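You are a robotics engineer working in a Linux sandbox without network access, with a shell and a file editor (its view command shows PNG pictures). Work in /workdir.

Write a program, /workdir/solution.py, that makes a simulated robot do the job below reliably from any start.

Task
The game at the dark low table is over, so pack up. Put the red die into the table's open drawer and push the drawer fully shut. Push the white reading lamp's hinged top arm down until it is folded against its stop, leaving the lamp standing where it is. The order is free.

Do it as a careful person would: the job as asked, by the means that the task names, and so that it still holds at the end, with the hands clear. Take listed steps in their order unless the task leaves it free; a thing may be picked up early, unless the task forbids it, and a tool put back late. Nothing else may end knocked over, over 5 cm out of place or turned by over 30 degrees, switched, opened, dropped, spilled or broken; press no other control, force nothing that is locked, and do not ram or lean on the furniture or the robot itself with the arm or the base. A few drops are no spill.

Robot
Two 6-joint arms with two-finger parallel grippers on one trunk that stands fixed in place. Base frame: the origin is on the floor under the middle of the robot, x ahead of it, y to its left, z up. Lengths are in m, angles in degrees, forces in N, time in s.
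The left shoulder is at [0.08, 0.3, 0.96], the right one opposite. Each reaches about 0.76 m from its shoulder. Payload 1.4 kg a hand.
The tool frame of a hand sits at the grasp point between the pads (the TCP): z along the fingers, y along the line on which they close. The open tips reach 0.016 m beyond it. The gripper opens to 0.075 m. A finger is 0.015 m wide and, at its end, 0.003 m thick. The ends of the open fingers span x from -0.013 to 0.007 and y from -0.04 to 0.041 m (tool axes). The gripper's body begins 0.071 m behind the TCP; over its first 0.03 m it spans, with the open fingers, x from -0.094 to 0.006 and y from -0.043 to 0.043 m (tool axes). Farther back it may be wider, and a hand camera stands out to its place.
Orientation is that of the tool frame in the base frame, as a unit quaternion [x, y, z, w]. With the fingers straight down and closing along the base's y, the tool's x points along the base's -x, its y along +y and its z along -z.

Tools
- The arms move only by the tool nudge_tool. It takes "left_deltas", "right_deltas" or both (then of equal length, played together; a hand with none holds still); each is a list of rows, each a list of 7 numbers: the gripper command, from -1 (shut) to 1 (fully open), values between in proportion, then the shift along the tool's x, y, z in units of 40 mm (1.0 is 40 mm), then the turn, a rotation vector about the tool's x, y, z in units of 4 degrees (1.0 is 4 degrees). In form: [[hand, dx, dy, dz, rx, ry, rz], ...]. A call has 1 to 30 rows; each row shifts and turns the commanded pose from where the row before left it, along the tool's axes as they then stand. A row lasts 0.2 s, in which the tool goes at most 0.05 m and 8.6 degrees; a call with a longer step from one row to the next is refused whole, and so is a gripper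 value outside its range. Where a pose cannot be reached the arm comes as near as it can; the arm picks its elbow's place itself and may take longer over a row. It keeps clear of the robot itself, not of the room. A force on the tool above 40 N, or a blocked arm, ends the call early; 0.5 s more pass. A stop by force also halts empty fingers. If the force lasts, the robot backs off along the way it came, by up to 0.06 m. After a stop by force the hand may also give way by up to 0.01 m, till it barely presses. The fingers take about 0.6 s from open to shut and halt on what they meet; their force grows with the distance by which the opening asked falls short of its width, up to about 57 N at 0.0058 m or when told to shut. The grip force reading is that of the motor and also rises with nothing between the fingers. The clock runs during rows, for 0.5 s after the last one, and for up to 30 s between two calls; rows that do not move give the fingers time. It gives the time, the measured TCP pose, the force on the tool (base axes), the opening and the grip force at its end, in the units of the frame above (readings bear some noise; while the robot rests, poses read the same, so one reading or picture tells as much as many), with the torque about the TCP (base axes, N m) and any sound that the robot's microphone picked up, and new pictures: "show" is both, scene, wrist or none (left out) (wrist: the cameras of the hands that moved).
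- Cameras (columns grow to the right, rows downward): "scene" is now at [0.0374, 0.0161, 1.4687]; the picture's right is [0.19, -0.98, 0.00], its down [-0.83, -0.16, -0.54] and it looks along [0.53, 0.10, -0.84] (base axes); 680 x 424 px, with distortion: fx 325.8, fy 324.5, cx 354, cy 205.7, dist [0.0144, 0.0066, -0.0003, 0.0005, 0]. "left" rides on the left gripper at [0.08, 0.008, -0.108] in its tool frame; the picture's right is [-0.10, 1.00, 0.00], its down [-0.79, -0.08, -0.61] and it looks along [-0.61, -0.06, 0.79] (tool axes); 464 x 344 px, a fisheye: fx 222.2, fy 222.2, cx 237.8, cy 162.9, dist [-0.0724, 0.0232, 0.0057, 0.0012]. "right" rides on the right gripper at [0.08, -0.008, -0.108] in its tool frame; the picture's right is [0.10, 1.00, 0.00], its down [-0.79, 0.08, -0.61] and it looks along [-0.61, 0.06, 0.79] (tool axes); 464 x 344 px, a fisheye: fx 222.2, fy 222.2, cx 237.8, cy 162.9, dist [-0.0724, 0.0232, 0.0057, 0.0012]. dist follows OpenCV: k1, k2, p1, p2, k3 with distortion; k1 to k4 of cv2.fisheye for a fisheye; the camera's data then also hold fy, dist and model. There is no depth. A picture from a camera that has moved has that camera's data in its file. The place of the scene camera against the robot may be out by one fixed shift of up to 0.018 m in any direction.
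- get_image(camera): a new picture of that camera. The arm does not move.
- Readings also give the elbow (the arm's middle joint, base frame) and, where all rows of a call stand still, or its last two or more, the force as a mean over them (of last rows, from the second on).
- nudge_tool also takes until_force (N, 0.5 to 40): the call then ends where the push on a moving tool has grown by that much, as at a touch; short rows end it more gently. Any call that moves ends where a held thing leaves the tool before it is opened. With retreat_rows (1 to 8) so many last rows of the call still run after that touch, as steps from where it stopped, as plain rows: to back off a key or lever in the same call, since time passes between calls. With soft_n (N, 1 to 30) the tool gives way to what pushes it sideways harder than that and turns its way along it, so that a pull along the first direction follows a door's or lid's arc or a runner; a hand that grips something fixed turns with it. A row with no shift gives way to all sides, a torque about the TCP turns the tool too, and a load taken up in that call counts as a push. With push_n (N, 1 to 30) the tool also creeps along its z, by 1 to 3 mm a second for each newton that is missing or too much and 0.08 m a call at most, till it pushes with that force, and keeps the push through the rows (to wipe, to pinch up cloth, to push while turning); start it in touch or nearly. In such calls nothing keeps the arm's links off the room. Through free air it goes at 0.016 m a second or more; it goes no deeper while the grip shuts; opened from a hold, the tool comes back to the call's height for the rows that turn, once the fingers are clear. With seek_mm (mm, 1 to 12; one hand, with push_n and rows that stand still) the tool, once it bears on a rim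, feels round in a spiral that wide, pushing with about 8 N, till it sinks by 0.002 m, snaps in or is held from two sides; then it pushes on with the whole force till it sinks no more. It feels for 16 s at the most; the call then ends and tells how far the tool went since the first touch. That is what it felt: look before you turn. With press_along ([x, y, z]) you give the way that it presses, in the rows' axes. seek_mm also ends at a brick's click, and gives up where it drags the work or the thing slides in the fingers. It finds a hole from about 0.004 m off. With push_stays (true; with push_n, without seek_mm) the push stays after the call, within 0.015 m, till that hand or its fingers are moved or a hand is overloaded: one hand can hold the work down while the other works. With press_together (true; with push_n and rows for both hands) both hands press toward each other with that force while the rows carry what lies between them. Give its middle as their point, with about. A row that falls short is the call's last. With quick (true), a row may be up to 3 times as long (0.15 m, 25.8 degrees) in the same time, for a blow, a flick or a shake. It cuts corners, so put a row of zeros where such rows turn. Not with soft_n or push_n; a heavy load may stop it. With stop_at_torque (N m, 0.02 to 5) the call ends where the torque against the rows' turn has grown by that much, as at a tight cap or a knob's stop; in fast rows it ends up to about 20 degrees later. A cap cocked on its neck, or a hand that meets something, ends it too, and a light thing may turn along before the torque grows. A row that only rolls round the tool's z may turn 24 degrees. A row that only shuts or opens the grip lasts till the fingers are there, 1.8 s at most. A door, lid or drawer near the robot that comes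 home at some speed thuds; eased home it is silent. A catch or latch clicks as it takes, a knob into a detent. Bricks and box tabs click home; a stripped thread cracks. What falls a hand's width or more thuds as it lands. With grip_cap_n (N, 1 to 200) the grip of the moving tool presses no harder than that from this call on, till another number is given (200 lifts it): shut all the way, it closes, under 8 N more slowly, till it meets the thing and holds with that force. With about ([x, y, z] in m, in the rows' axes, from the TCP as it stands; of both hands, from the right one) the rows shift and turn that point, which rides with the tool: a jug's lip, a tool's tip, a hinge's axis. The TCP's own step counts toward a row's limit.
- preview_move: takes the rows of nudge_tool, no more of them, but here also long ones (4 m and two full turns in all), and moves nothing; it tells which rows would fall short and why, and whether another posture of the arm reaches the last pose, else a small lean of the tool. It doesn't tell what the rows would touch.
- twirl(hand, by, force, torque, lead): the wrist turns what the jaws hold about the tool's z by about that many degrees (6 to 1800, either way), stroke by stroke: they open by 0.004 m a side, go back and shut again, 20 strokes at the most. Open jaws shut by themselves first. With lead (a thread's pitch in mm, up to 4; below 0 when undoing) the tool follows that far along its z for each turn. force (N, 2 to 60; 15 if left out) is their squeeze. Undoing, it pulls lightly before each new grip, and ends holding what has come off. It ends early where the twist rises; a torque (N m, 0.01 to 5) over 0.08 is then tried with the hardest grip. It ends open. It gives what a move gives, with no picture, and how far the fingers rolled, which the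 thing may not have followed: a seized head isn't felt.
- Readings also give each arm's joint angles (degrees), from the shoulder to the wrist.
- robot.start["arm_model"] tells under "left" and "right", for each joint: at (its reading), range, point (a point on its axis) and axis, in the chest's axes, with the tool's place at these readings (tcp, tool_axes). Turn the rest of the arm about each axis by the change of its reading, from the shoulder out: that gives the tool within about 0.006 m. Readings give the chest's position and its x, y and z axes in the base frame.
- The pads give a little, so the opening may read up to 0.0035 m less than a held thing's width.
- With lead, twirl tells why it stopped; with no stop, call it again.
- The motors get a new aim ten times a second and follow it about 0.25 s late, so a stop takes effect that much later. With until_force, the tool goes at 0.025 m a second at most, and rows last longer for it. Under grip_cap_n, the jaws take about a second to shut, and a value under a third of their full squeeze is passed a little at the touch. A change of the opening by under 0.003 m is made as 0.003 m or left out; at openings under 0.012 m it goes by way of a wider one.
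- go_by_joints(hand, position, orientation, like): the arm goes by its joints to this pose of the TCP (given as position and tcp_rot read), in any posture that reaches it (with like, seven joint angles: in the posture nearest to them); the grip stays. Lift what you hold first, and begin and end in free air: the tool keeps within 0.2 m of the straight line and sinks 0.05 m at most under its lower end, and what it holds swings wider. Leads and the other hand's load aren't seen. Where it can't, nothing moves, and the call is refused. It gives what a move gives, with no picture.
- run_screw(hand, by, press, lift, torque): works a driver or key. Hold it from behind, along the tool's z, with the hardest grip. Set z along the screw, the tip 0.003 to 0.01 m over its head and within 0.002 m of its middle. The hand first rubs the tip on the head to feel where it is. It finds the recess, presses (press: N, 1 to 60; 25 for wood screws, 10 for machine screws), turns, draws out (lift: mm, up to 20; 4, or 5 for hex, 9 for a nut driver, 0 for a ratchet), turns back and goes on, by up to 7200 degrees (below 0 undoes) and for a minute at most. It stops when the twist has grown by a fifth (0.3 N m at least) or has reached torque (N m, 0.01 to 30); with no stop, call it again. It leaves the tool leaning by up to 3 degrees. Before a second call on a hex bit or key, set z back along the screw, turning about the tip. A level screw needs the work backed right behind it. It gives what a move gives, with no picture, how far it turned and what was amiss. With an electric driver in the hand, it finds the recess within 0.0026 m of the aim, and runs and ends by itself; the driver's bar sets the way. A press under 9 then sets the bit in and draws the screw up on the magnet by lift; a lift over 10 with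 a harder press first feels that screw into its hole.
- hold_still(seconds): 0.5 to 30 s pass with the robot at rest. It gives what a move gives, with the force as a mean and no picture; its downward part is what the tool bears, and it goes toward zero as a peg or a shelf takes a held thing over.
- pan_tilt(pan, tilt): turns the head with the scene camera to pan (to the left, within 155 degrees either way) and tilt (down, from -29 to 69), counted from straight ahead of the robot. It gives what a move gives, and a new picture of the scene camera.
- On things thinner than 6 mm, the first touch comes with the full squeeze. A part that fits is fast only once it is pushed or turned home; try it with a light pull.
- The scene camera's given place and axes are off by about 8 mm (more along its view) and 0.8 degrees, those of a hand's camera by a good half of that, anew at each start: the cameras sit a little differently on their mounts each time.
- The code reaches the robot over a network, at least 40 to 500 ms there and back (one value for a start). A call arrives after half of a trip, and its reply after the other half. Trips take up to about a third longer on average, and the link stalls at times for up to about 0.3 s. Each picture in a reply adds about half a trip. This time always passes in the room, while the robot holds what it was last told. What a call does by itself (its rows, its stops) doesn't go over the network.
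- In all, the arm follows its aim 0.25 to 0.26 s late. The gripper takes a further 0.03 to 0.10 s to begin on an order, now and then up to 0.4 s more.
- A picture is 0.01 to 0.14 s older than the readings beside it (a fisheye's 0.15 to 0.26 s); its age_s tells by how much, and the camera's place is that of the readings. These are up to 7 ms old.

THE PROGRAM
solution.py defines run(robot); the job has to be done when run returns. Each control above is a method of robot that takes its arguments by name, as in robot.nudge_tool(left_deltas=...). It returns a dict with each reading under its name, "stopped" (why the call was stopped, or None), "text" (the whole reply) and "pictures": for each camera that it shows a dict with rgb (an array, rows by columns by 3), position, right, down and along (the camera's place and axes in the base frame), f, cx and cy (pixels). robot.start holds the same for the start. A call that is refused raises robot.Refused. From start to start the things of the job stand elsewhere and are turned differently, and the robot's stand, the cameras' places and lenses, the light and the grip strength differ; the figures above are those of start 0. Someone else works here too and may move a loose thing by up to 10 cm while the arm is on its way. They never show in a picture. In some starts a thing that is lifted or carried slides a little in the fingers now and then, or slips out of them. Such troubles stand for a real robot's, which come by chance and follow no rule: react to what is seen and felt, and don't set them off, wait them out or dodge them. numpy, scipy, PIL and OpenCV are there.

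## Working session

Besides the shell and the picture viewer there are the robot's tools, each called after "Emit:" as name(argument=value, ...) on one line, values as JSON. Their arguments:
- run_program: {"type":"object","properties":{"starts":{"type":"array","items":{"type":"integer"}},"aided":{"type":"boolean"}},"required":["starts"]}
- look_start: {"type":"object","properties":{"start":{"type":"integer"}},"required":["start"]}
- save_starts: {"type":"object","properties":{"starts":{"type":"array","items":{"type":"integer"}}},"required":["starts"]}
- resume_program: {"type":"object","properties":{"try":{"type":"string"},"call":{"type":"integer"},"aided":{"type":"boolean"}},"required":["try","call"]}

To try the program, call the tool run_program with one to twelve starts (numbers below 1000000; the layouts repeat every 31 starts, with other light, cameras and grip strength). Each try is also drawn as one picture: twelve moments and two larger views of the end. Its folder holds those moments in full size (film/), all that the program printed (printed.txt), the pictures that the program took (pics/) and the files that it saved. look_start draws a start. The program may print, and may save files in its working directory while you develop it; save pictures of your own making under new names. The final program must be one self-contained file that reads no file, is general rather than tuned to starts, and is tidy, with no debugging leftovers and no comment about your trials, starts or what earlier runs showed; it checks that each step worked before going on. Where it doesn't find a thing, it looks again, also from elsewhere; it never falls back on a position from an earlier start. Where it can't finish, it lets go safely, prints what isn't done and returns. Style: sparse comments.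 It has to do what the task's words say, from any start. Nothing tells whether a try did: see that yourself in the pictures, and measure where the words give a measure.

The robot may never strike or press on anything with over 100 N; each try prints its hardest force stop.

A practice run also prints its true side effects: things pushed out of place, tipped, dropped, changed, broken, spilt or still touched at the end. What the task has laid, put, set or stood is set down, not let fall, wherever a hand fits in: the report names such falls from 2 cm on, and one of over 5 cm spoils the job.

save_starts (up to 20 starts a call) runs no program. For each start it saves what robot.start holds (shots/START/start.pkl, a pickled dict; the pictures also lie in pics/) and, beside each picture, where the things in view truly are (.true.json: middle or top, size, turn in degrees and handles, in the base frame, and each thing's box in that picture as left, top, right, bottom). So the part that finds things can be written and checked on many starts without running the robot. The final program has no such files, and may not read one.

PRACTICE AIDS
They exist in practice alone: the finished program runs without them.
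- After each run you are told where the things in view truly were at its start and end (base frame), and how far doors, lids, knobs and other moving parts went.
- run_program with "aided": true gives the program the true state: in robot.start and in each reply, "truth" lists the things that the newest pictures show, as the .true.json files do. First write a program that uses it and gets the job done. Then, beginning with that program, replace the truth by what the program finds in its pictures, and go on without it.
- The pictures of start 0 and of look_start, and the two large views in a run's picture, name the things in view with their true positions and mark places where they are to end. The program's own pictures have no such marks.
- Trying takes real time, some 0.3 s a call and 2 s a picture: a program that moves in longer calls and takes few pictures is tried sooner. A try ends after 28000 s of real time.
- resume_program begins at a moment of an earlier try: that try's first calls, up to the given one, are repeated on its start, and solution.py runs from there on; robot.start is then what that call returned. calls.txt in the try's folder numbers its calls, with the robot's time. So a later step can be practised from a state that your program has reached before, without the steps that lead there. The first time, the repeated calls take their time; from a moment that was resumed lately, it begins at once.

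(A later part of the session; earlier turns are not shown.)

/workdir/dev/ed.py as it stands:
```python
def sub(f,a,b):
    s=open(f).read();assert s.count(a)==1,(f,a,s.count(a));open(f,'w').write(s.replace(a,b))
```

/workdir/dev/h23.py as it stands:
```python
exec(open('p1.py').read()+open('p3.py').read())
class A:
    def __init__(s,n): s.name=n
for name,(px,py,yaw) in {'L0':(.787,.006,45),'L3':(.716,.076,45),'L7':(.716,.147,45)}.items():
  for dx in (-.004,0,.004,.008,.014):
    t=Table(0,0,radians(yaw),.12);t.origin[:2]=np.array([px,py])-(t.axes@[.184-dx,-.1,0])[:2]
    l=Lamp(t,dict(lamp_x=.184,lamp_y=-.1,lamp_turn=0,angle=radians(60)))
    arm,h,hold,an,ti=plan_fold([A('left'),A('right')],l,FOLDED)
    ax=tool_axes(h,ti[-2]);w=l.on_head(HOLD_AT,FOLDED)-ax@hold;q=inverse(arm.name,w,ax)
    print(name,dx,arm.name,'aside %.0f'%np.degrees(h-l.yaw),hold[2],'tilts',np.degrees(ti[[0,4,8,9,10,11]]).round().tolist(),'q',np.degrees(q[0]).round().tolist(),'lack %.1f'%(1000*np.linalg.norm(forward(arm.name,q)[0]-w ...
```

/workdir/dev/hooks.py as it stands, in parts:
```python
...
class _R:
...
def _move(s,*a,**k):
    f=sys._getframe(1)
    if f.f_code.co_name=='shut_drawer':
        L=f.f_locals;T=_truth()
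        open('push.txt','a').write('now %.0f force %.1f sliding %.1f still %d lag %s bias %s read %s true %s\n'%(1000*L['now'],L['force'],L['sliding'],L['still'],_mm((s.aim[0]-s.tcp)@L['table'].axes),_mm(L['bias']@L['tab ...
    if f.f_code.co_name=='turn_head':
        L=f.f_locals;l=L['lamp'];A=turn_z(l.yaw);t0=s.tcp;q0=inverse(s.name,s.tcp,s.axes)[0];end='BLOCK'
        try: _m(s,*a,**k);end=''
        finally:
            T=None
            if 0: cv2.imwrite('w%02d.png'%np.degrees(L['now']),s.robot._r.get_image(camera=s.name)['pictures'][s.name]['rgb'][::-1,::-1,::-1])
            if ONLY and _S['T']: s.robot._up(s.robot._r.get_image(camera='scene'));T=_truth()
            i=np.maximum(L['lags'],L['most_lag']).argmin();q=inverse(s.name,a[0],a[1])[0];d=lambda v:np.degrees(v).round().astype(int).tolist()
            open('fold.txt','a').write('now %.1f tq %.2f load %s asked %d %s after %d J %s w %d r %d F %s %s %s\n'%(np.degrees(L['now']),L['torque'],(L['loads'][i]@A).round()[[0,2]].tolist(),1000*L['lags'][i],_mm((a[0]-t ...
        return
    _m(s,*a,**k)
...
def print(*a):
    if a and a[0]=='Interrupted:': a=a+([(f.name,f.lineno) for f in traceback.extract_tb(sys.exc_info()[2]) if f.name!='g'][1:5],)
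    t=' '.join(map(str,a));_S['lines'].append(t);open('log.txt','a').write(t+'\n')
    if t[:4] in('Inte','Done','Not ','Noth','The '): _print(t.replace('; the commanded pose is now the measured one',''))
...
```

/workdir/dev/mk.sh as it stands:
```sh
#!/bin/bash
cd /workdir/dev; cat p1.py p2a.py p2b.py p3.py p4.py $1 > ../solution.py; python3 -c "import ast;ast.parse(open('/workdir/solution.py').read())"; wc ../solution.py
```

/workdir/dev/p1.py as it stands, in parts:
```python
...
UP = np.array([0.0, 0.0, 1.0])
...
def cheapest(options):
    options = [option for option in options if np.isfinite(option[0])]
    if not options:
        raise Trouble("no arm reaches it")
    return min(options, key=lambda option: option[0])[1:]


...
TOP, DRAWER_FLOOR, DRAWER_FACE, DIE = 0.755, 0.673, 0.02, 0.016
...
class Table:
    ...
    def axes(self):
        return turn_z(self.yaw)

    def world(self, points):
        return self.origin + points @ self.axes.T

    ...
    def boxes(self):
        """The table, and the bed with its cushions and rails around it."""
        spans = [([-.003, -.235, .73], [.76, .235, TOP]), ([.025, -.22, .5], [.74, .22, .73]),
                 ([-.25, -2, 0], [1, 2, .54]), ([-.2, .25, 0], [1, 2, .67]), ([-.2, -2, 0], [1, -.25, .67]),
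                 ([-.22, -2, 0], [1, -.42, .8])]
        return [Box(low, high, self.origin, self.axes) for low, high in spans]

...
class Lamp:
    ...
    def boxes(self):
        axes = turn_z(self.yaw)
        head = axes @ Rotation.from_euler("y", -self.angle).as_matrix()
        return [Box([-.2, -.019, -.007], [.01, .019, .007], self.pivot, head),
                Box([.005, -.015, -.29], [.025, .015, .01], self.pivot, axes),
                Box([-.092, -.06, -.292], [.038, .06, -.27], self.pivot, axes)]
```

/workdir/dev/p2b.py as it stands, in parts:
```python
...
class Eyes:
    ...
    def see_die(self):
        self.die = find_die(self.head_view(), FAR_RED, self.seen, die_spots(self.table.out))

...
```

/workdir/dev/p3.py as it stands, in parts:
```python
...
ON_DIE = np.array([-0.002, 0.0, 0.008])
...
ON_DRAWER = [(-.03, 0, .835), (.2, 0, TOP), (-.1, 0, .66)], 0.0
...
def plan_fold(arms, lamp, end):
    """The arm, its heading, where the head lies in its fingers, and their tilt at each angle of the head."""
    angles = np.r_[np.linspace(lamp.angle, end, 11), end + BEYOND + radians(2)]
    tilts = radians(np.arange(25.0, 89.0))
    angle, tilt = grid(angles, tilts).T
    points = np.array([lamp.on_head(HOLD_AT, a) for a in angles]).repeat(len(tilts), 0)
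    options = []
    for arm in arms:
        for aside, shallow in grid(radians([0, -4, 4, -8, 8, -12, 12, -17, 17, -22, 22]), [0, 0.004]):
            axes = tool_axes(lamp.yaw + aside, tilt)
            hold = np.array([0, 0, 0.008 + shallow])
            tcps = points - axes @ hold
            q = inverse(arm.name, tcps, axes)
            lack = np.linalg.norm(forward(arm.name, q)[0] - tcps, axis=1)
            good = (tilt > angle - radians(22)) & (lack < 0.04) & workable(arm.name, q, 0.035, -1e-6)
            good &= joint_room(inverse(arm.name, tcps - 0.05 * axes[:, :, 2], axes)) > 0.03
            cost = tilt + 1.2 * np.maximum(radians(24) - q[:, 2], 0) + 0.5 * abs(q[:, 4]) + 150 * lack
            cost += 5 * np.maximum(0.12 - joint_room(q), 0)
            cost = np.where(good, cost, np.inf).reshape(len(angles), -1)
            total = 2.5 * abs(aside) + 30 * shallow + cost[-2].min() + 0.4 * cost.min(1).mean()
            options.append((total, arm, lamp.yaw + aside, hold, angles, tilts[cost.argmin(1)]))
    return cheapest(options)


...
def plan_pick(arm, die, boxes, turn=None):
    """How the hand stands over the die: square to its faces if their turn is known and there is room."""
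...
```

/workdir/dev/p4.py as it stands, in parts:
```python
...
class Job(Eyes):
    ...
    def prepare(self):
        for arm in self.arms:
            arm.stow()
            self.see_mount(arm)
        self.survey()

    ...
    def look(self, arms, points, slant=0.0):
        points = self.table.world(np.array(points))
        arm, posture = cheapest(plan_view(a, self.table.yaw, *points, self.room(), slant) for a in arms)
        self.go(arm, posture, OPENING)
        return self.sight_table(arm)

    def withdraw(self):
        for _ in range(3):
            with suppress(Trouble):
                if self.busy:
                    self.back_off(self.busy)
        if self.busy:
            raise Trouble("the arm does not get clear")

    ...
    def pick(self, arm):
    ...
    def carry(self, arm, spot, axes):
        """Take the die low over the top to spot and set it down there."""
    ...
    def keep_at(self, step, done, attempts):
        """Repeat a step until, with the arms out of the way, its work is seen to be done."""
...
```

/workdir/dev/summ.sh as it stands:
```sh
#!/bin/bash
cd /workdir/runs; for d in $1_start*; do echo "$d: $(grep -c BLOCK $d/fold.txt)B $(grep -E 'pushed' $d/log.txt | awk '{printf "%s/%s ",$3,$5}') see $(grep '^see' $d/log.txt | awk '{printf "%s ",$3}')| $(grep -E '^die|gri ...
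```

Emit:
run_program(starts=[158,167,178,174,189,190,191,193])

```text
start 158: the program ran to its end; ended at 264 s after 172 calls; force stops 0; side effects: none; picture: runs/044_start158/film.png
truly, at the start (base frame, m): dice middle [0.566, 0.064, 0.763], turned 168.0 degrees; inside of the low table drawer top [0.553, 0.055, 0.673], turned -45.0 degrees; low table drawer middle [0.53, 0.032, 0.683], slid to 0.12 (shut 0.0, open 0.22); reading lamp head middle [0.651, 0.012, 1.047], turned to -0.0 degrees (shut -86.0, open 0.0); coaster middle [0.475, 0.062, 0.676], turned -45.0 degrees; reading lamp key middle [0.645, 0.052, 0.776], slid to -0.0 (shut 0.0, open 0.001); reading lamp middle [0.693, 0.054, 0.905], turned -45.0 degrees; low table middle [0.778, 0.28, 0.632], turned -45.0 degrees
truly, at the end (base frame, m): dice middle [0.61, 0.05, 0.681], turned -141.0 degrees; low table drawer middle [0.615, 0.117, 0.683], slid to 0.0 (shut 0.0, open 0.22); reading lamp head middle [0.706, 0.068, 0.962], turned to -85.6 degrees (shut -86.0, open 0.0)
truly, parts that move: low table drawer slides from 0 (shut) to 220 (open) mm: 120 at the start, -0 to 120 on the way, 0 at the end; reading lamp head turns from -86 (shut) to 0 (open) degrees: -0 at the start, -86 to -0 on the way, -85.6 at the end; reading lamp key slides from 0 (shut) to 1 (open) mm: -0 at the start, -0 to -0 on the way, -0 at the end
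Done.

start 167: the program ran to its end; ended at 253 s after 176 calls; force stops 0; side effects: none; picture: runs/044_start167/film.png
truly, at the start (base frame, m): dice middle [0.546, 0.035, 0.763], turned -64.0 degrees; inside of the low table drawer top [0.553, 0.055, 0.673], turned -45.0 degrees; low table drawer middle [0.53, 0.032, 0.683], slid to 0.12 (shut 0.0, open 0.22); reading lamp head middle [0.651, 0.012, 1.047], turned to -0.0 degrees (shut -86.0, open 0.0); coaster middle [0.475, 0.062, 0.676], turned -45.0 degrees; reading lamp key middle [0.645, 0.052, 0.776], slid to -0.0 (shut 0.0, open 0.001); reading lamp middle [0.693, 0.054, 0.905], turned -45.0 degrees; low table middle [0.778, 0.28, 0.632], turned -45.0 degrees
truly, at the end (base frame, m): dice middle [0.612, 0.053, 0.681], turned -46.0 degrees; low table drawer middle [0.615, 0.117, 0.683], slid to 0.0 (shut 0.0, open 0.22); reading lamp head middle [0.707, 0.069, 0.962], turned to -86.0 degrees (shut -86.0, open 0.0)
truly, parts that move: low table drawer slides from 0 (shut) to 220 (open) mm: 120 at the start, -0 to 120 on the way, 0 at the end; reading lamp head turns from -86 (shut) to 0 (open) degrees: -0 at the start, -86 to -0 on the way, -86 at the end; reading lamp key slides from 0 (shut) to 1 (open) mm: -0 at the start, -0 to -0 on the way, -0 at the end
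Done.

start 178: the program ran to its end; ended at 270 s after 180 calls; force stops 0; side effects: none; picture: runs/044_start178/film.png
truly, at the start (base frame, m): dice middle [0.566, 0.192, 0.763], turned -7.0 degrees; inside of the low table drawer top [0.553, 0.055, 0.673], turned -45.0 degrees; low table drawer middle [0.53, 0.032, 0.683], slid to 0.12 (shut 0.0, open 0.22); reading lamp head middle [0.651, 0.012, 1.047], turned to -0.0 degrees (shut -86.0, open 0.0); coaster middle [0.475, 0.062, 0.676], turned -45.0 degrees; reading lamp key middle [0.645, 0.052, 0.776], slid to -0.0 (shut 0.0, open 0.001); reading lamp middle [0.693, 0.054, 0.905], turned -45.0 degrees; low table middle [0.778, 0.28, 0.632], turned -45.0 degrees
truly, at the end (base frame, m): dice middle [0.608, 0.051, 0.681], turned 39.0 degrees; low table drawer middle [0.615, 0.117, 0.683], slid to 0.0 (shut 0.0, open 0.22); reading lamp head middle [0.708, 0.067, 0.962], turned to -86.0 degrees (shut -86.0, open 0.0)
truly, parts that move: low table drawer slides from 0 (shut) to 220 (open) mm: 120 at the start, -0 to 120 on the way, 0 at the end; reading lamp head turns from -86 (shut) to 0 (open) degrees: -0 at the start, -86 to -0 on the way, -86 at the end; reading lamp key slides from 0 (shut) to 1 (open) mm: -0 at the start, -0 to -0 on the way, -0 at the end
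Done.

start 174: the program ran to its end; ended at 410 s after 247 calls; force stops 0; side effects: none; picture: runs/044_start174/film.png
truly, at the start (base frame, m): dice middle [0.531, 0.207, 0.763], turned 83.0 degrees; inside of the low table drawer top [0.624, -0.016, 0.673], turned -45.0 degrees; low table drawer middle [0.6, -0.039, 0.683], slid to 0.12 (shut 0.0, open 0.22); reading lamp head middle [0.722, -0.059, 1.047], turned to -0.0 degrees (shut -86.0, open 0.0); coaster middle [0.546, -0.008, 0.676], turned -45.0 degrees; cushion middle [0.543, 0.559, 0.564]; reading lamp key middle [0.716, -0.019, 0.776], slid to -0.0 (shut 0.0, open 0.001)
truly, at the end (base frame, m): dice middle [0.681, -0.016, 0.681], turned 46.0 degrees; low table drawer middle [0.685, 0.046, 0.683], slid to 0.0 (shut 0.0, open 0.22); reading lamp head middle [0.775, 0.001, 0.962], turned to -86.0 degrees (shut -86.0, open 0.0)
truly, parts that move: low table drawer slides from 0 (shut) to 220 (open) mm: 120 at the start, -0 to 120 on the way, 0 at the end; reading lamp head turns from -86 (shut) to 0 (open) degrees: -0 at the start, -86 to -0 on the way, -86 at the end; reading lamp key slides from 0 (shut) to 1 (open) mm: -0 at the start, -0 to -0 on the way, -0 at the end
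Done.

start 189: the program ran to its end; ended at 271 s after 174 calls; force stops 0; side effects: none; picture: runs/044_start189/film.png
truly, at the start (base frame, m): dice middle [0.566, 0.064, 0.763], turned 168.0 degrees; inside of the low table drawer top [0.553, 0.055, 0.673], turned -45.0 degrees; low table drawer middle [0.53, 0.032, 0.683], slid to 0.12 (shut 0.0, open 0.22); reading lamp head middle [0.651, 0.012, 1.047], turned to -0.0 degrees (shut -86.0, open 0.0); coaster middle [0.475, 0.062, 0.676], turned -45.0 degrees; reading lamp key middle [0.645, 0.052, 0.776], slid to -0.0 (shut 0.0, open 0.001); reading lamp middle [0.693, 0.054, 0.905], turned -45.0 degrees; low table middle [0.778, 0.28, 0.632], turned -45.0 degrees
truly, at the end (base frame, m): dice middle [0.612, 0.05, 0.681], turned -148.0 degrees; low table drawer middle [0.615, 0.117, 0.683], slid to 0.0 (shut 0.0, open 0.22); reading lamp head middle [0.707, 0.069, 0.962], turned to -85.7 degrees (shut -86.0, open 0.0)
truly, parts that move: low table drawer slides from 0 (shut) to 220 (open) mm: 120 at the start, -0 to 120 on the way, 0 at the end; reading lamp head turns from -86 (shut) to 0 (open) degrees: -0 at the start, -86 to -0 on the way, -85.7 at the end; reading lamp key slides from 0 (shut) to 1 (open) mm: -0 at the start, -0 to -0 on the way, -0 at the end
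Done.

start 190: the program ran to its end; ended at 261 s after 181 calls; force stops 0; side effects: none; picture: runs/044_start190/film.png
truly, at the start (base frame, m): dice middle [0.568, 0.103, 0.763], turned 139.0 degrees; inside of the low table drawer top [0.553, 0.055, 0.673], turned -45.0 degrees; low table drawer middle [0.53, 0.032, 0.683], slid to 0.12 (shut 0.0, open 0.22); reading lamp head middle [0.651, 0.012, 1.047], turned to -0.0 degrees (shut -86.0, open 0.0); coaster middle [0.475, 0.062, 0.676], turned -45.0 degrees; reading lamp key middle [0.645, 0.052, 0.776], slid to -0.0 (shut 0.0, open 0.001); reading lamp middle [0.693, 0.054, 0.905], turned -45.0 degrees; low table middle [0.778, 0.28, 0.632], turned -45.0 degrees
truly, at the end (base frame, m): dice middle [0.612, 0.057, 0.681], turned -138.0 degrees; low table drawer middle [0.615, 0.117, 0.683], slid to 0.0 (shut 0.0, open 0.22); reading lamp head middle [0.709, 0.068, 0.962], turned to -86.0 degrees (shut -86.0, open 0.0)
truly, parts that move: low table drawer slides from 0 (shut) to 220 (open) mm: 120 at the start, -0 to 120 on the way, 0 at the end; reading lamp head turns from -86 (shut) to 0 (open) degrees: -0 at the start, -86 to -0 on the way, -86 at the end; reading lamp key slides from 0 (shut) to 1 (open) mm: -0 at the start, -0 to -0 on the way, -0 at the end
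Interrupted: the die is not where it was [('put_die', 1093), ('pick', 1111), ('sight_die', 758)]
Done.

start 191: the program ran to its end; ended at 259 s after 178 calls; force stops 0; side effects: none; picture: runs/044_start191/film.png
truly, at the start (base frame, m): dice middle [0.435, 0.194, 0.763], turned 51.0 degrees; inside of the low table drawer top [0.553, 0.055, 0.673], turned -45.0 degrees; low table drawer middle [0.53, 0.032, 0.683], slid to 0.12 (shut 0.0, open 0.22); reading lamp head middle [0.651, 0.012, 1.047], turned to -0.0 degrees (shut -86.0, open 0.0); coaster middle [0.475, 0.062, 0.676], turned -45.0 degrees; reading lamp key middle [0.645, 0.052, 0.776], slid to -0.0 (shut 0.0, open 0.001); reading lamp middle [0.693, 0.054, 0.905], turned -45.0 degrees; low table middle [0.778, 0.28, 0.632], turned -45.0 degrees
truly, at the end (base frame, m): dice middle [0.61, 0.055, 0.681], turned 129.0 degrees; low table drawer middle [0.615, 0.117, 0.683], slid to 0.0 (shut 0.0, open 0.22); reading lamp head middle [0.708, 0.065, 0.962], turned to -85.9 degrees (shut -86.0, open 0.0)
truly, parts that move: low table drawer slides from 0 (shut) to 220 (open) mm: 120 at the start, -0 to 120 on the way, 0 at the end; reading lamp head turns from -86 (shut) to 0 (open) degrees: -0 at the start, -86 to -0 on the way, -85.9 at the end; reading lamp key slides from 0 (shut) to 1 (open) mm: -0 at the start, -0 to -0 on the way, -0 at the end
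Done.

start 193: the program ran to its end; ended at 374 s after 199 calls; force stops 1, the hardest at 40 N; side effects: none; picture: runs/044_start193/film.png
truly, at the start (base frame, m): dice middle [0.532, 0.301, 0.763], turned 162.0 degrees; inside of the low table drawer top [0.553, 0.126, 0.673], turned -45.0 degrees; low table drawer middle [0.53, 0.103, 0.683], slid to 0.12 (shut 0.0, open 0.22); reading lamp head middle [0.651, 0.083, 1.047], turned to -0.0 degrees (shut -86.0, open 0.0); coaster middle [0.475, 0.133, 0.676], turned -45.0 degrees; reading lamp key middle [0.645, 0.122, 0.776], slid to -0.0 (shut 0.0, open 0.001); reading lamp middle [0.693, 0.125, 0.905], turned -45.0 degrees; low table middle [0.778, 0.351, 0.632], turned -45.0 degrees
truly, at the end (base frame, m): dice middle [0.613, 0.128, 0.681], turned -134.0 degrees; low table drawer middle [0.615, 0.187, 0.683], slid to 0.0 (shut 0.0, open 0.22); reading lamp head middle [0.705, 0.137, 0.962], turned to -85.1 degrees (shut -86.0, open 0.0)
truly, parts that move: low table drawer slides from 0 (shut) to 220 (open) mm: 120 at the start, -0 to 120 on the way, 0 at the end; reading lamp head turns from -86 (shut) to 0 (open) degrees: -0 at the start, -85.1 to -0 on the way, -85.1 at the end; reading lamp key slides from 0 (shut) to 1 (open) mm: -0 at the start, -0 to -0 on the way, -0 at the end
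Interrupted: stopped in row 2 (right hand): the force on the tool passed its limit at 40 N (the readings are from after the stop) [('fold_lamp', 1023), ('turn_head', 1060), ('_move', 1283), ('move', 237)]
Done.
```

```bash
cd /workdir/dev; ./summ.sh 044; cd ../runs; awk '$2>76' 044_start193/fold.txt; awk '$2>80' 044_start174/fold.txt | cut -c1-120;  awk '$2>76' 044_start158/fold.txt; grep -E "stop:" 044_start193/log.txt
```

```text
044_start158: 0B 62.7/0.78 89.7/0.83  see -0.2 62.3 87.6 87.6 | [80,-4,763] gripleft15 [-24,-48,681] 
044_start167: 0B 61.5/1.48 90.5/1.45  see -0.3 60.6 87.3 87.3 | [45,-12,763] gripright15 [-19,-48,681] 
044_start174: 0B 63.0/2.00 90.0/1.69 90.7/1.16  see 0.5 61.6 86.5 87.9 88.0 | [155,224,763] gripleft15 [45,136,763] gripright15 [-19,-44,681] 
044_start178: 0B 62.4/1.47 89.8/1.45  see -0.2 61.4 88.1 88.1 | [170,88,763] gripleft15 [-23,-44,681] 
044_start189: 0B 61.4/1.41 90.8/1.36  see -0.2 59.5 87.5 87.5 | [80,-4,763] gripleft15 [-23,-48,681] 
044_start190: 0B 59.7/1.77 91.5/1.77  see -0.2 60.1 88.2 88.2 | [105,20,763] [60,80,763] gripleft15 [-15,-44,681] 
044_start191: 0B 58.6/1.31 90.6/0.91  see -0.3 61.0 87.7 87.6 | [75,184,763] gripleft15 [-19,-44,681] 
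044_start193: 1B 62.1/1.95 88.5/1.15  see 0.2 61.0 85.6 86.6 86.7 | [170,140,763] gripleft15 [-15,-44,681] 
now 76.8 tq 1.62 load [8.0, -8.0] asked 81 [-8, 12, -80] after 78 J [77, 38, -13] w 33 r 185 F [-11.0, 2.0, 10.0] None 
now 80.1 tq 1.66 load [9.0, -8.0] asked 85 [-7, 13, -84] after 85 J [81, 36, -21] w 33 r 184 F [-10.0, 2.0, 8.0] None 
now 83.6 tq 1.68 load [9.0, -7.0] asked 78 [-5, 13, -77] after 101 J [90, 19, -20] w 33 r 161 F [0.0, -1.0, 6.0] None 
now 88.2 tq 1.65 load [9.0, -6.0] asked 88 [-16, 16, -85] after 71 J [90, 21, -21] w 33 r 179 F [7.0, -2.0, 0.0] None BLOCK
now 85.0 tq 1.16 load [6.0, -7.0] asked 88 [-22, 12, -85] after 84 J [82, 37, -25] w 33 r 187 F [-12.0, 2.0, 9.0] None 
now 85.0 tq 1.16 load [6.0, -6.0] asked 72 [-5, 9, -72] after 96 J [89, 20, -18] w 33 r 164 F [-4.0, 1.0, 9.0] None 
now 89.1 tq 1.15 load [6.0, -5.0] asked 81 [-14, 12, -80] after 60 J [90, 20, -17] w 33 r 186 F [-1.0, -2.0, 3.0] None 
now 88.4 tq 1.30 load [7.0, -7.0] asked 85 [-18, 14, -82] after 83 J [90, 20, -17] w 33 r 187 F [1.0, -2.0, 6.0] None 
now 88.4 tq 1.43 load [8.0, -7.0] asked 76 [-16, 14, -73] after 76 J [90, 21, -18] w 33 r 187 F [-6.0, 1.0, 6.0] None 
now 88.4 tq 1.57 load [8.0, -7.0] asked 84 [-18, 15, -82] after 87 J [90, 20, -18] w 33 r 184 F [-10.0, 1.0, 10.0] None 
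now 88.5 tq 1.70 load [9.0, -7.0] asked 80 [-16, 15, -77] after 77 J [90, 20, -17] w 33 r 187 F [-2.0, -1.0, 6.0] None 
now 88.5 tq 1.83 load [10.0, -8.0] asked 84 [-18, 17, -81] after 83 J [90, 21, -18] w 33 r 188 F [-17.0, 2.0, 9.0] None 
now 88.4 tq 1.97 load [11.0, -7.0] asked 76 [-15, 17, -73] after 77 J [90, 20, -18] w 33 r 186 F [4.0, -2.0, 5.0] None 
now 82.6 tq 1.62 load [9.0, -7.0] asked 84 [5, 32, -78] after 81 J [82, 35, -22] w 34 r 179 F [-8.0, -1.0, 8.0] None 
now 86.2 tq 1.65 load [9.0, -7.0] asked 86 [4, 33, -80] after 87 J [89, 21, -17] w 34 r 178 F [-8.0, -1.0, 8.0] None 
now 89.4 tq 1.69 load [9.0, -6.0] asked 79 [-3, 35, -71] after 79 J [91, 18, -16] w 34 r 178 F [-4.0, -2.0, 6.0] None 
now 89.7 tq 1.78 load [10.0, -7.0] asked 84 [-4, 38, -75] after 83 J [90, 21, -19] w 34 r 177 F [-1.0, -4.0, 5.0] None 
now 89.9 tq 1.87 load [10.0, -7.0] asked 88 [-5, 39, -79] after 88 J [90, 22, -19] w 34 r 178 F [-6.0, -2.0, 7.0] None 
now 89.9 tq 1.98 load [11.0, -7.0] asked 82 [-3, 40, -73] after 82 J [91, 19, -18] w 34 r 178 F [-7.0, 1.0, 6.0] None 
now 85.0 tq 1.18 load [6.0, -6.0] asked 80 [-13, 22, -77] after 76 J [81, 37, -22] w 34 r 179 F [-12.0, 4.0, 7.0] None 
now 85.4 tq 1.16 load [6.0, -6.0] asked 82 [-1, 18, -80] after 83 J [92, 16, -15] w 34 r 178 F [-4.0, -1.0, 8.0] None 
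now 89.5 tq 1.16 load [6.0, -6.0] asked 83 [-12, 22, -79] after 83 J [91, 19, -17] w 34 r 178 F [2.0, -3.0, 5.0] None 
now 89.7 tq 1.25 load [7.0, -6.0] asked 75 [-10, 22, -72] after 75 J [91, 19, -17] w 34 r 178 F [-1.0, -3.0, 5.0] None 
now 89.7 tq 1.35 load [7.0, -6.0] asked 82 [-11, 24, -78] after 77 J [90, 21, -18] w 34 r 182 F [3.0, -4.0, 4.0] None 
now 89.5 tq 1.47 load [8.0, -7.0] asked 85 [-12, 25, -81] after 88 J [90, 21, -18] w 34 r 178 F [2.0, -3.0, 5.0] None 
now 89.8 tq 1.56 load [8.0, -6.0] asked 80 [-10, 26, -76] after 81 J [90, 20, -18] w 34 r 177 F [1.0, -5.0, 4.0] None 
now 89.8 tq 1.66 load [9.0, -7.0] asked 86 [-11, 28, -82] after 86 J [90, 19, -18] w 34 r 178 F [1.0, -3.0, 6.0] None 
now 89.8 tq 1.77 load [10.0, -7.0] asked 79 [-9, 29, -74] after 80 J [90, 21, -19] w 34 r 177 F [4.0, -4.0, 4.0] None 
now 89.8 tq 1.87 load [10.0, -7.0] asked 85 [-9, 30, -79] after 88 J [90, 20, -18] w 34 r 174 F [-6.0, -0.0, 7.0] None 
now 78.0 tq 0.62 load [2.0, -7.0] asked 82 [-18, 11, -80] after 83 J [69, 39, 8] w 33 r 176 F [-7.0, 2.0, 7.0] None 
now 81.5 tq 0.64 load [3.0, -7.0] asked 83 [-16, 12, -81] after 85 J [71, 38, 3] w 33 r 176 F [-0.0, -0.0, 7.0] None 
now 85.2 tq 0.66 load [3.0, -7.0] asked 86 [-15, 12, -84] after 87 J [73, 38, -2] w 33 r 176 F [-14.0, 4.0, 9.0] None 
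now 88.3 tq 0.71 load [4.0, -7.0] asked 79 [-15, 11, -78] after 82 J [73, 39, -6] w 33 r 174 F [-13.0, 3.0, 10.0] None 
now 89.7 tq 0.78 load [4.0, -6.0] asked 77 [-15, 12, -75] after 80 J [74, 39, -8] w 33 r 172 F [-1.0, -0.0, 8.0] None 
 stop: lag before 102 asked 88 step 14 dq [1.0, -3.0, 1.0, 8.0, 1.0, 1.0] rot 13 F [6.6 3.2 0.3]
```

```bash
cd /workdir/runs; awk '$2>55' 041_start131/fold.txt | cut -c1-120; grep -E "^(see|sight| pushed)" 041_start131/log.txt; grep -o "^[a-z]* " 041_start131/trace.txt | head -5 | tr '\n' ' '; for d in 0*_start7 0*_start38; do echo $d $(grep -o "^[a-z]* " $d/trace.txt 2>/dev/null| head -1) ; done
```

```text
now 56.0 tq 1.56 load [5.0, -9.0] asked 82 [-14, 11, -81] after 79 J [68, 33, 22] w 33 r 177 F [-1.0, -1.0, 9.0] None 
now 59.9 tq 1.57 load [5.0, -9.0] asked 86 [-22, 11, -83] after 88 J [70, 28, 23] w 33 r 174 F [-13.0, 3.0, 9.0] None 
now 64.3 tq 1.10 load [3.0, -8.0] asked 86 [-31, 10, -80] after 83 J [66, 41, 12] w 33 r 181 F [7.0, -2.0, 7.0] None 
now 64.9 tq 1.07 load [3.0, -8.0] asked 85 [-17, 10, -83] after 83 J [67, 40, 9] w 33 r 181 F [-12.0, 1.0, 8.0] None 
now 67.7 tq 1.13 load [4.0, -8.0] asked 83 [-15, 10, -81] after 81 J [68, 42, 5] w 33 r 181 F [-11.0, 1.0, 8.0] None 
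now 70.3 tq 1.20 load [5.0, -8.0] asked 81 [-13, 11, -80] after 80 J [70, 41, 1] w 33 r 180 F [-14.0, 2.0, 7.0] None 
now 73.5 tq 1.24 load [6.0, -8.0] asked 82 [-12, 11, -81] after 80 J [72, 41, -5] w 33 r 180 F [-5.0, 0.0, 8.0] None 
now 76.6 tq 1.29 load [6.0, -7.0] asked 74 [-7, 11, -73] after 72 J [74, 41, -12] w 33 r 180 F [-6.0, -0.0, 6.0] None 
now 79.7 tq 1.34 load [7.0, -7.0] asked 79 [-6, 12, -78] after 77 J [77, 41, -21] w 33 r 181 F [-5.0, 1.0, 7.0] None 
now 83.1 tq 1.37 load [7.0, -6.0] asked 77 [-4, 12, -76] after 77 J [83, 33, -22] w 33 r 180 F [-12.0, 1.0, 7.0] None 
now 86.5 tq 1.40 load [8.0, -7.0] asked 80 [-9, 13, -79] after 100 J [90, 19, -19] w 33 r 160 F [-6.0, 1.0, 9.0] None 
now 89.7 tq 1.44 load [8.0, -5.0] asked 79 [-13, 15, -77] after 62 J [90, 21, -19] w 33 r 178 F [-7.0, -1.0, 4.0] None 
now 89.0 tq 1.59 load [9.0, -7.0] asked 80 [-15, 16, -77] after 77 J [90, 20, -18] w 33 r 181 F [5.0, -2.0, 5.0] None 
now 89.0 tq 1.69 load [9.0, -7.0] asked 82 [-17, 17, -79] after 84 J [90, 20, -19] w 33 r 179 F [5.0, -3.0, 4.0] None 
now 89.1 tq 1.79 load [10.0, -7.0] asked 76 [-15, 17, -73] after 76 J [90, 21, -18] w 33 r 180 F [-8.0, 0.0, 8.0] None 
now 89.0 tq 1.90 load [10.0, -7.0] asked 81 [-16, 18, -78] after 81 J [89, 21, -19] w 33 r 179 F [-19.0, 3.0, 9.0] None 
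now 89.0 tq 2.01 load [11.0, -7.0] asked 86 [-17, 19, -83] after 86 J [90, 20, -18] w 33 r 180 F [-1.0, -1.0, 6.0] None 
now 89.1 tq 2.11 load [12.0, -7.0] asked 78 [-15, 19, -75] after 78 J [89, 21, -19] w 33 r 180 F [-1.0, -1.0, 5.0] None 
now 89.0 tq 2.22 load [12.0, -7.0] asked 83 [-16, 20, -79] after 82 J [90, 21, -19] w 33 r 181 F [-10.0, 2.0, 8.0] None 
now 89.0 tq 2.33 load [13.0, -8.0] asked 86 [-17, 21, -82] after 87 J [90, 20, -18] w 33 r 179 F [5.0, -2.0, 3.0] None 
see ang 0.0 turn 0.0 at [184, -102, 0]
sight ang -0.4 turn 0.0 at [184, -102, 6]
sight ang -0.8 turn 0.1 at [184, -102, 10]
 pushed to 61.2 hinge 1.57 lag 89
see ang 63.1 turn 0.4 at [183, -101, 10]
sight ang 64.3 turn -0.4 at [183, -101, 13]
 pushed to 89.0 hinge 1.44 lag 88
see ang 87.2 turn -1.1 at [180, -102, 13]
see ang 87.2 turn -1.1 at [180, -102, 13]
right  right  right  right  right  017_start7
028_start7
029_start7
030_start7 right
019_start38
023_start38
024_start38
026_start38
```

```bash
cd /workdir/dev; python3 - <<'E'
from ed import sub
sub('p3.py','''            total = 2.5 * abs(aside) + 30 * shallow + cost[-2].min() + 0.4 * cost.min(1).mean()
''','''            total = 2.5 * abs(aside) + 30 * shallow + cost.min(1) @ np.r_[np.full(10, 0.03), 1, 0.15]
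''')
E
python3 h23.py; sed 's/^ONLY=0/ONLY=2/; s/if ONLY and _S/if ONLY==1 and _S/' hooks.py > hooks_lamp2.py; ./mk.sh hooks_lamp2.py
```

```text
L0 -0.004 right aside -12 0.012 tilts [59.0, 67.0, 78.0, 83.0, 87.0, 88.0] q [19.0, 6.0, 20.0, -11.0, 14.0, -1.0] lack 0.0 clear 14
L0 0 right aside -17 0.012 tilts [60.0, 67.0, 79.0, 84.0, 88.0, 88.0] q [21.0, 5.0, 19.0, -12.0, 7.0, -0.0] lack 0.0 clear 12
L0 0.004 right aside -17 0.012 tilts [61.0, 68.0, 81.0, 87.0, 88.0, 88.0] q [21.0, 3.0, 14.0, -9.0, 7.0, -0.0] lack 0.0 clear 12
L0 0.008 right aside -22 0.012 tilts [61.0, 69.0, 83.0, 87.0, 88.0, 88.0] q [23.0, -1.0, 7.0, -6.0, 0.0, -0.0] lack 0.0 clear 12
L0 0.014 right aside -22 0.012 tilts [63.0, 71.0, 87.0, 88.0, 88.0, 88.0] q [23.0, -1.0, 6.0, -5.0, 0.0, -0.0] lack 5.2 clear 12
L3 -0.004 right aside 0 0.008 tilts [51.0, 58.0, 67.0, 69.0, 72.0, 82.0] q [26.0, 15.0, 23.0, 11.0, 18.0, -6.0] lack 0.0 clear 51
L3 0 right aside 0 0.008 tilts [52.0, 59.0, 68.0, 71.0, 74.0, 86.0] q [26.0, 14.0, 24.0, 7.0, 19.0, -6.0] lack 0.0 clear 46
L3 0.004 right aside 0 0.008 tilts [53.0, 60.0, 69.0, 73.0, 76.0, 87.0] q [26.0, 13.0, 24.0, 4.0, 19.0, -5.0] lack 0.0 clear 41
L3 0.008 right aside 0 0.008 tilts [54.0, 61.0, 71.0, 74.0, 78.0, 88.0] q [26.0, 12.0, 24.0, 1.0, 19.0, -4.0] lack 0.0 clear 36
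L3 0.014 right aside 0 0.012 tilts [55.0, 62.0, 72.0, 75.0, 79.0, 88.0] q [26.0, 12.0, 23.0, 0.0, 19.0, -4.0] lack 0.0 clear 34
L7 -0.004 left aside -12 0.008 tilts [62.0, 63.0, 65.0, 66.0, 67.0, 71.0] q [-25.0, 20.0, 25.0, 33.0, 51.0, -32.0] lack 0.0 clear 64
L7 0 left aside -12 0.008 tilts [63.0, 63.0, 66.0, 66.0, 67.0, 71.0] q [-25.0, 19.0, 24.0, 34.0, 51.0, -32.0] lack 0.0 clear 64
L7 0.004 left aside -12 0.008 tilts [63.0, 64.0, 66.0, 67.0, 68.0, 71.0] q [-24.0, 19.0, 25.0, 31.0, 51.0, -30.0] lack 0.0 clear 61
L7 0.008 left aside -12 0.008 tilts [63.0, 64.0, 66.0, 67.0, 68.0, 71.0] q [-24.0, 19.0, 24.0, 31.0, 51.0, -30.0] lack 0.0 clear 61
L7 0.014 left aside -12 0.008 tilts [63.0, 64.0, 67.0, 68.0, 69.0, 71.0] q [-24.0, 18.0, 25.0, 29.0, 51.0, -28.0] lack 0.0 clear 59
 1321  7769 66394 ../solution.py
```

Emit:
run_program(starts=[131,193,38], aided=true)

```text
start 131: the program ran to its end; ended at 129 s after 88 calls; force stops 0; side effects: none; picture: runs/045_start131/film.png
truly, at the start (base frame, m): dice middle [0.532, 0.301, 0.763], turned 162.0 degrees; inside of the low table drawer top [0.553, 0.126, 0.673], turned -45.0 degrees; low table drawer middle [0.53, 0.103, 0.683], slid to 0.12 (shut 0.0, open 0.22); reading lamp head middle [0.651, 0.083, 1.047], turned to -0.0 degrees (shut -86.0, open 0.0); coaster middle [0.475, 0.133, 0.676], turned -45.0 degrees; reading lamp key middle [0.645, 0.122, 0.776], slid to -0.0 (shut 0.0, open 0.001); reading lamp middle [0.693, 0.125, 0.905], turned -45.0 degrees; low table middle [0.778, 0.351, 0.632], turned -45.0 degrees
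truly, at the end (base frame, m): dice middle [0.532, 0.301, 0.763], turned 162.0 degrees; low table drawer middle [0.53, 0.103, 0.683], slid to 0.12 (shut 0.0, open 0.22); reading lamp head middle [0.706, 0.139, 0.962], turned to -85.6 degrees (shut -86.0, open 0.0)
truly, parts that move: low table drawer slides from 0 (shut) to 220 (open) mm: 120 at the start, 120 to 120 on the way, 120 at the end; reading lamp head turns from -86 (shut) to 0 (open) degrees: -0 at the start, -85.8 to -0 on the way, -85.6 at the end; reading lamp key slides from 0 (shut) to 1 (open) mm: -0 at the start, -0 to -0 on the way, -0 at the end

start 193: the program ran to its end; ended at 203 s after 110 calls; force stops 0; side effects: none; picture: runs/045_start193/film.png
truly, at the start (base frame, m): dice middle [0.532, 0.301, 0.763], turned 162.0 degrees; inside of the low table drawer top [0.553, 0.126, 0.673], turned -45.0 degrees; low table drawer middle [0.53, 0.103, 0.683], slid to 0.12 (shut 0.0, open 0.22); reading lamp head middle [0.651, 0.083, 1.047], turned to -0.0 degrees (shut -86.0, open 0.0); coaster middle [0.475, 0.133, 0.676], turned -45.0 degrees; reading lamp key middle [0.645, 0.122, 0.776], slid to -0.0 (shut 0.0, open 0.001); reading lamp middle [0.693, 0.125, 0.905], turned -45.0 degrees; low table middle [0.778, 0.351, 0.632], turned -45.0 degrees
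truly, at the end (base frame, m): dice middle [0.532, 0.301, 0.763], turned 162.0 degrees; low table drawer middle [0.53, 0.103, 0.683], slid to 0.12 (shut 0.0, open 0.22); reading lamp head middle [0.707, 0.144, 0.962], turned to -86.0 degrees (shut -86.0, open 0.0)
truly, parts that move: low table drawer slides from 0 (shut) to 220 (open) mm: 120 at the start, 120 to 120 on the way, 120 at the end; reading lamp head turns from -86 (shut) to 0 (open) degrees: -0 at the start, -86 to -0 on the way, -86 at the end; reading lamp key slides from 0 (shut) to 1 (open) mm: -0 at the start, -0 to -0 on the way, -0 at the end

start 38: the program ran to its end; ended at 170 s after 109 calls; force stops 0; side effects: none; picture: runs/045_start38/film.png
truly, at the start (base frame, m): dice middle [0.532, 0.301, 0.763], turned 162.0 degrees; inside of the low table drawer top [0.553, 0.126, 0.673], turned -45.0 degrees; low table drawer middle [0.53, 0.103, 0.683], slid to 0.12 (shut 0.0, open 0.22); reading lamp head middle [0.651, 0.083, 1.047], turned to -0.0 degrees (shut -86.0, open 0.0); coaster middle [0.475, 0.133, 0.676], turned -45.0 degrees; reading lamp key middle [0.645, 0.122, 0.776], slid to -0.0 (shut 0.0, open 0.001); reading lamp middle [0.693, 0.125, 0.905], turned -45.0 degrees; low table middle [0.778, 0.351, 0.632], turned -45.0 degrees
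truly, at the end (base frame, m): dice middle [0.532, 0.301, 0.763], turned 162.0 degrees; low table drawer middle [0.53, 0.103, 0.683], slid to 0.12 (shut 0.0, open 0.22); reading lamp head middle [0.711, 0.147, 0.962], turned to -86.0 degrees (shut -86.0, open 0.0)
truly, parts that move: low table drawer slides from 0 (shut) to 220 (open) mm: 120 at the start, 120 to 120 on the way, 120 at the end; reading lamp head turns from -86 (shut) to 0 (open) degrees: -0 at the start, -86 to -0 on the way, -86 at the end; reading lamp key slides from 0 (shut) to 1 (open) mm: -0 at the start, -0 to -0 on the way, -0 at the end
```

```bash
cd /workdir/runs; for s in 131 193 38; do grep -E "^(see|sight| pushed| stop|Int)" 045_start$s/log.txt | cut -c1-130; grep -o "^[a-z]* " 045_start$s/trace.txt | uniq | tr '\n' ' '; echo; done; awk '$2>70' 045_start38/fold.txt | cut -c1-110
```

```text
see ang -0.2 turn -0.1 at [184, -102, 0] | true 0.0 0.0 [184, -100] griperr [-2, 2, 0]
sight ang -0.3 turn 0.0 at [184, -102, 6] | true 0.0 0.0 [184, -100] griperr [0, 5, 7]
sight ang -0.8 turn 0.0 at [184, -102, 9] | true 0.0 0.0 [184, -100] griperr [2, 5, 12]
 pushed to 63.8 hinge 1.59 lag 85
see ang 63.7 turn 0.4 at [183, -101, 9] | true 62.2 -0.4 [183, -100] griperr [6, 5, 7]
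sight ang 63.5 turn 0.6 at [183, -101, -3] | true 62.2 -0.4 [183, -100] griperr [1, -1, -5]
sight ang 64.1 turn 0.3 at [183, -101, 0] | true 62.2 -0.4 [183, -100] griperr [4, -2, -3]
 pushed to 92.8 hinge 1.15 lag 73
see ang 86.7 turn -2.1 at [183, -101, 0] | true 85.6 -2.4 [184, -99] griperr [2, -1, 0]
right  left  
see ang 0.2 turn 0.1 at [185, -102, 0] | true 0.0 0.0 [184, -100] griperr [9, -17, -1]
sight ang -0.3 turn -0.1 at [185, -102, 9] | true 0.0 0.0 [184, -100] griperr [2, 3, 10]
sight ang -0.7 turn -0.1 at [185, -102, 10] | true 0.0 0.0 [184, -100] griperr [1, 4, 12]
 pushed to 60.9 hinge 2.01 lag 81
see ang 62.0 turn 0.6 at [184, -101, 10] | true 60.7 0.0 [183, -100] griperr [5, 3, 8]
sight ang 62.2 turn 1.0 at [184, -101, -2] | true 60.7 0.0 [183, -100] griperr [1, 0, -4]
sight ang 62.2 turn 0.6 at [184, -101, -1] | true 60.7 0.0 [183, -100] griperr [3, -1, -3]
 pushed to 93.3 hinge 1.36 lag 72
see ang 85.2 turn -3.9 at [185, -100, -1] | true 83.7 -4.5 [186, -98] griperr [2, 0, -1]
 pushed to 90.9 hinge 1.36 lag 84
see ang 87.1 turn -6.8 at [187, -98, -1] | true 86.0 -7.3 [188, -97] griperr [1, 0, -1]
right  left  
see ang -0.2 turn -0.1 at [184, -102, 0] | true 0.0 0.0 [184, -100] griperr [-3, -4, 1]
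sight ang -0.4 turn -0.2 at [184, -102, 7] | true 0.0 0.0 [184, -100] griperr [0, 5, 8]
sight ang -0.8 turn -0.0 at [184, -102, 10] | true 0.0 0.0 [184, -100] griperr [1, 5, 12]
 pushed to 61.4 hinge 1.69 lag 83
see ang 61.4 turn 0.6 at [183, -101, 10] | true 60.0 -0.4 [184, -100] griperr [4, 4, 8]
sight ang 61.5 turn 1.0 at [183, -101, -4] | true 60.0 -0.4 [184, -100] griperr [1, -1, -6]
sight ang 63.6 turn -0.1 at [183, -101, -2] | true 60.0 -0.4 [184, -100] griperr [7, -4, -7]
 pushed to 91.1 hinge 1.08 lag 79
see ang 84.8 turn -7.7 at [190, -100, -2] | true 83.3 -8.1 [190, -98] griperr [2, -5, -2]
 pushed to 90.5 hinge 1.08 lag 78
see ang 86.7 turn -9.4 at [192, -100, -2] | true 86.0 -10.2 [192, -98] griperr [0, -4, -2]
right  left  
now 72.8 tq 1.12 load [4.0, -11.0] asked 80 [15, 32, -73] after 74 J [72, 34, 32] w 34 r 186 F [-5.0, -2.0, 10
now 77.0 tq 1.11 load [5.0, -10.0] asked 79 [18, 32, -71] after 73 J [72, 36, 27] w 33 r 187 F [-4.0, -3.0, 11
now 82.1 tq 1.06 load [5.0, -10.0] asked 76 [20, 32, -66] after 72 J [73, 36, 24] w 33 r 188 F [-9.0, 13.0, 10
now 85.7 tq 1.07 load [5.0, -10.0] asked 78 [19, 33, -69] after 76 J [73, 38, 17] w 33 r 188 F [-3.0, -5.0, 9.
now 89.6 tq 1.08 load [5.0, -10.0] asked 79 [12, 36, -70] after 78 J [73, 38, 16] w 33 r 188 F [-7.0, 3.0, 10.
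now 84.8 tq 0.76 load [4.0, -9.0] asked 75 [-7, 29, -69] after 70 J [72, 38, 21] w 33 r 184 F [-7.0, 8.0, 8.0]
now 85.1 tq 0.74 load [4.0, -10.0] asked 78 [4, 29, -73] after 77 J [72, 39, 17] w 33 r 184 F [-6.0, 2.0, 11.0
now 87.2 tq 0.84 load [4.0, -9.0] asked 73 [7, 28, -68] after 73 J [73, 38, 16] w 33 r 184 F [-10.0, 8.0, 10.0
now 88.9 tq 0.95 load [5.0, -10.0] asked 84 [1, 33, -77] after 84 J [73, 38, 15] w 33 r 183 F [-3.0, -4.0, 11.
now 89.5 tq 1.03 load [5.0, -10.0] asked 77 [5, 32, -71] after 78 J [73, 38, 14] w 33 r 183 F [-2.0, -6.0, 10.
```

```bash
cd /workdir/dev; python3 - <<'E'
from ed import sub
sub('p3.py','''            total = 2.5 * abs(aside) + 30 * shallow + cost.min(1) @ np.r_[np.full(10, 0.03), 1, 0.15]
''','''            total = 2.5 * abs(aside) + 30 * shallow + cost[-2].min() + 0.4 * cost[:-1].min(1).mean() + 0 * cost[-1].min()
''')
sub('p3.py',' + 0.4 * cost[:-1].min(1).mean() + 0 * cost[-1].min()',' + 0.4 * cost.min(1).mean()')
E
cat > hooks_e.py <<'E'

import os
def run(robot):
    j=Job(_R(robot));j.prepare();j.keep_at(j.fold_lamp,j.lamp_folded,6)
    SP=[(.17,-.018),(.075,-.09),(.25,-.03),(.012,-.06),(.11,-.02),(.27,.05)]
    k=int(abs(robot.start['left_force'][0]*10+robot.start['right_force'][1]*70+robot.start['left_force'][2]*130))%len(SP)
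    for t in range(3):
        try:
            j.withdraw();j.see_die();lamp=j.lamp.boxes();opts=[]
            for d in range(len(SP)):
                sp=np.r_[SP[(k+d)%len(SP)],TOP+DIE/2]
                opts+=[(100*d+plan_pick(a,j.table.world(j.die),lamp)[0]+plan_pick(a,j.table.world(sp),lamp)[0],a,sp) for a in j.arms]
            arm,sp=cheapest(opts);j.look([arm],*ON_DRAWER);j.pick(arm);arm.high=(arm.tcp+arm.axes@ON_DIE)[2]-TOP-DIE/2
            j.carry(arm,j.table.world(sp)+arm.high*UP,plan_pick(arm,j.table.world(sp),j.lamp.boxes())[1]);print('The test put it at',sp);break
        except Trouble as e: print('Interrupted:','test',e)
    if BLIND:
        def blind(): j.die=None
        j.see_die=blind
    inside=j.keep_at(j.put_die,j.die_inside,7);print('Done' if inside else 'Not done',j.die)
BLIND=0
E
./mk.sh "hooks.py hooks_e.py"
```

```text
 1341  7815 67502 ../solution.py
```

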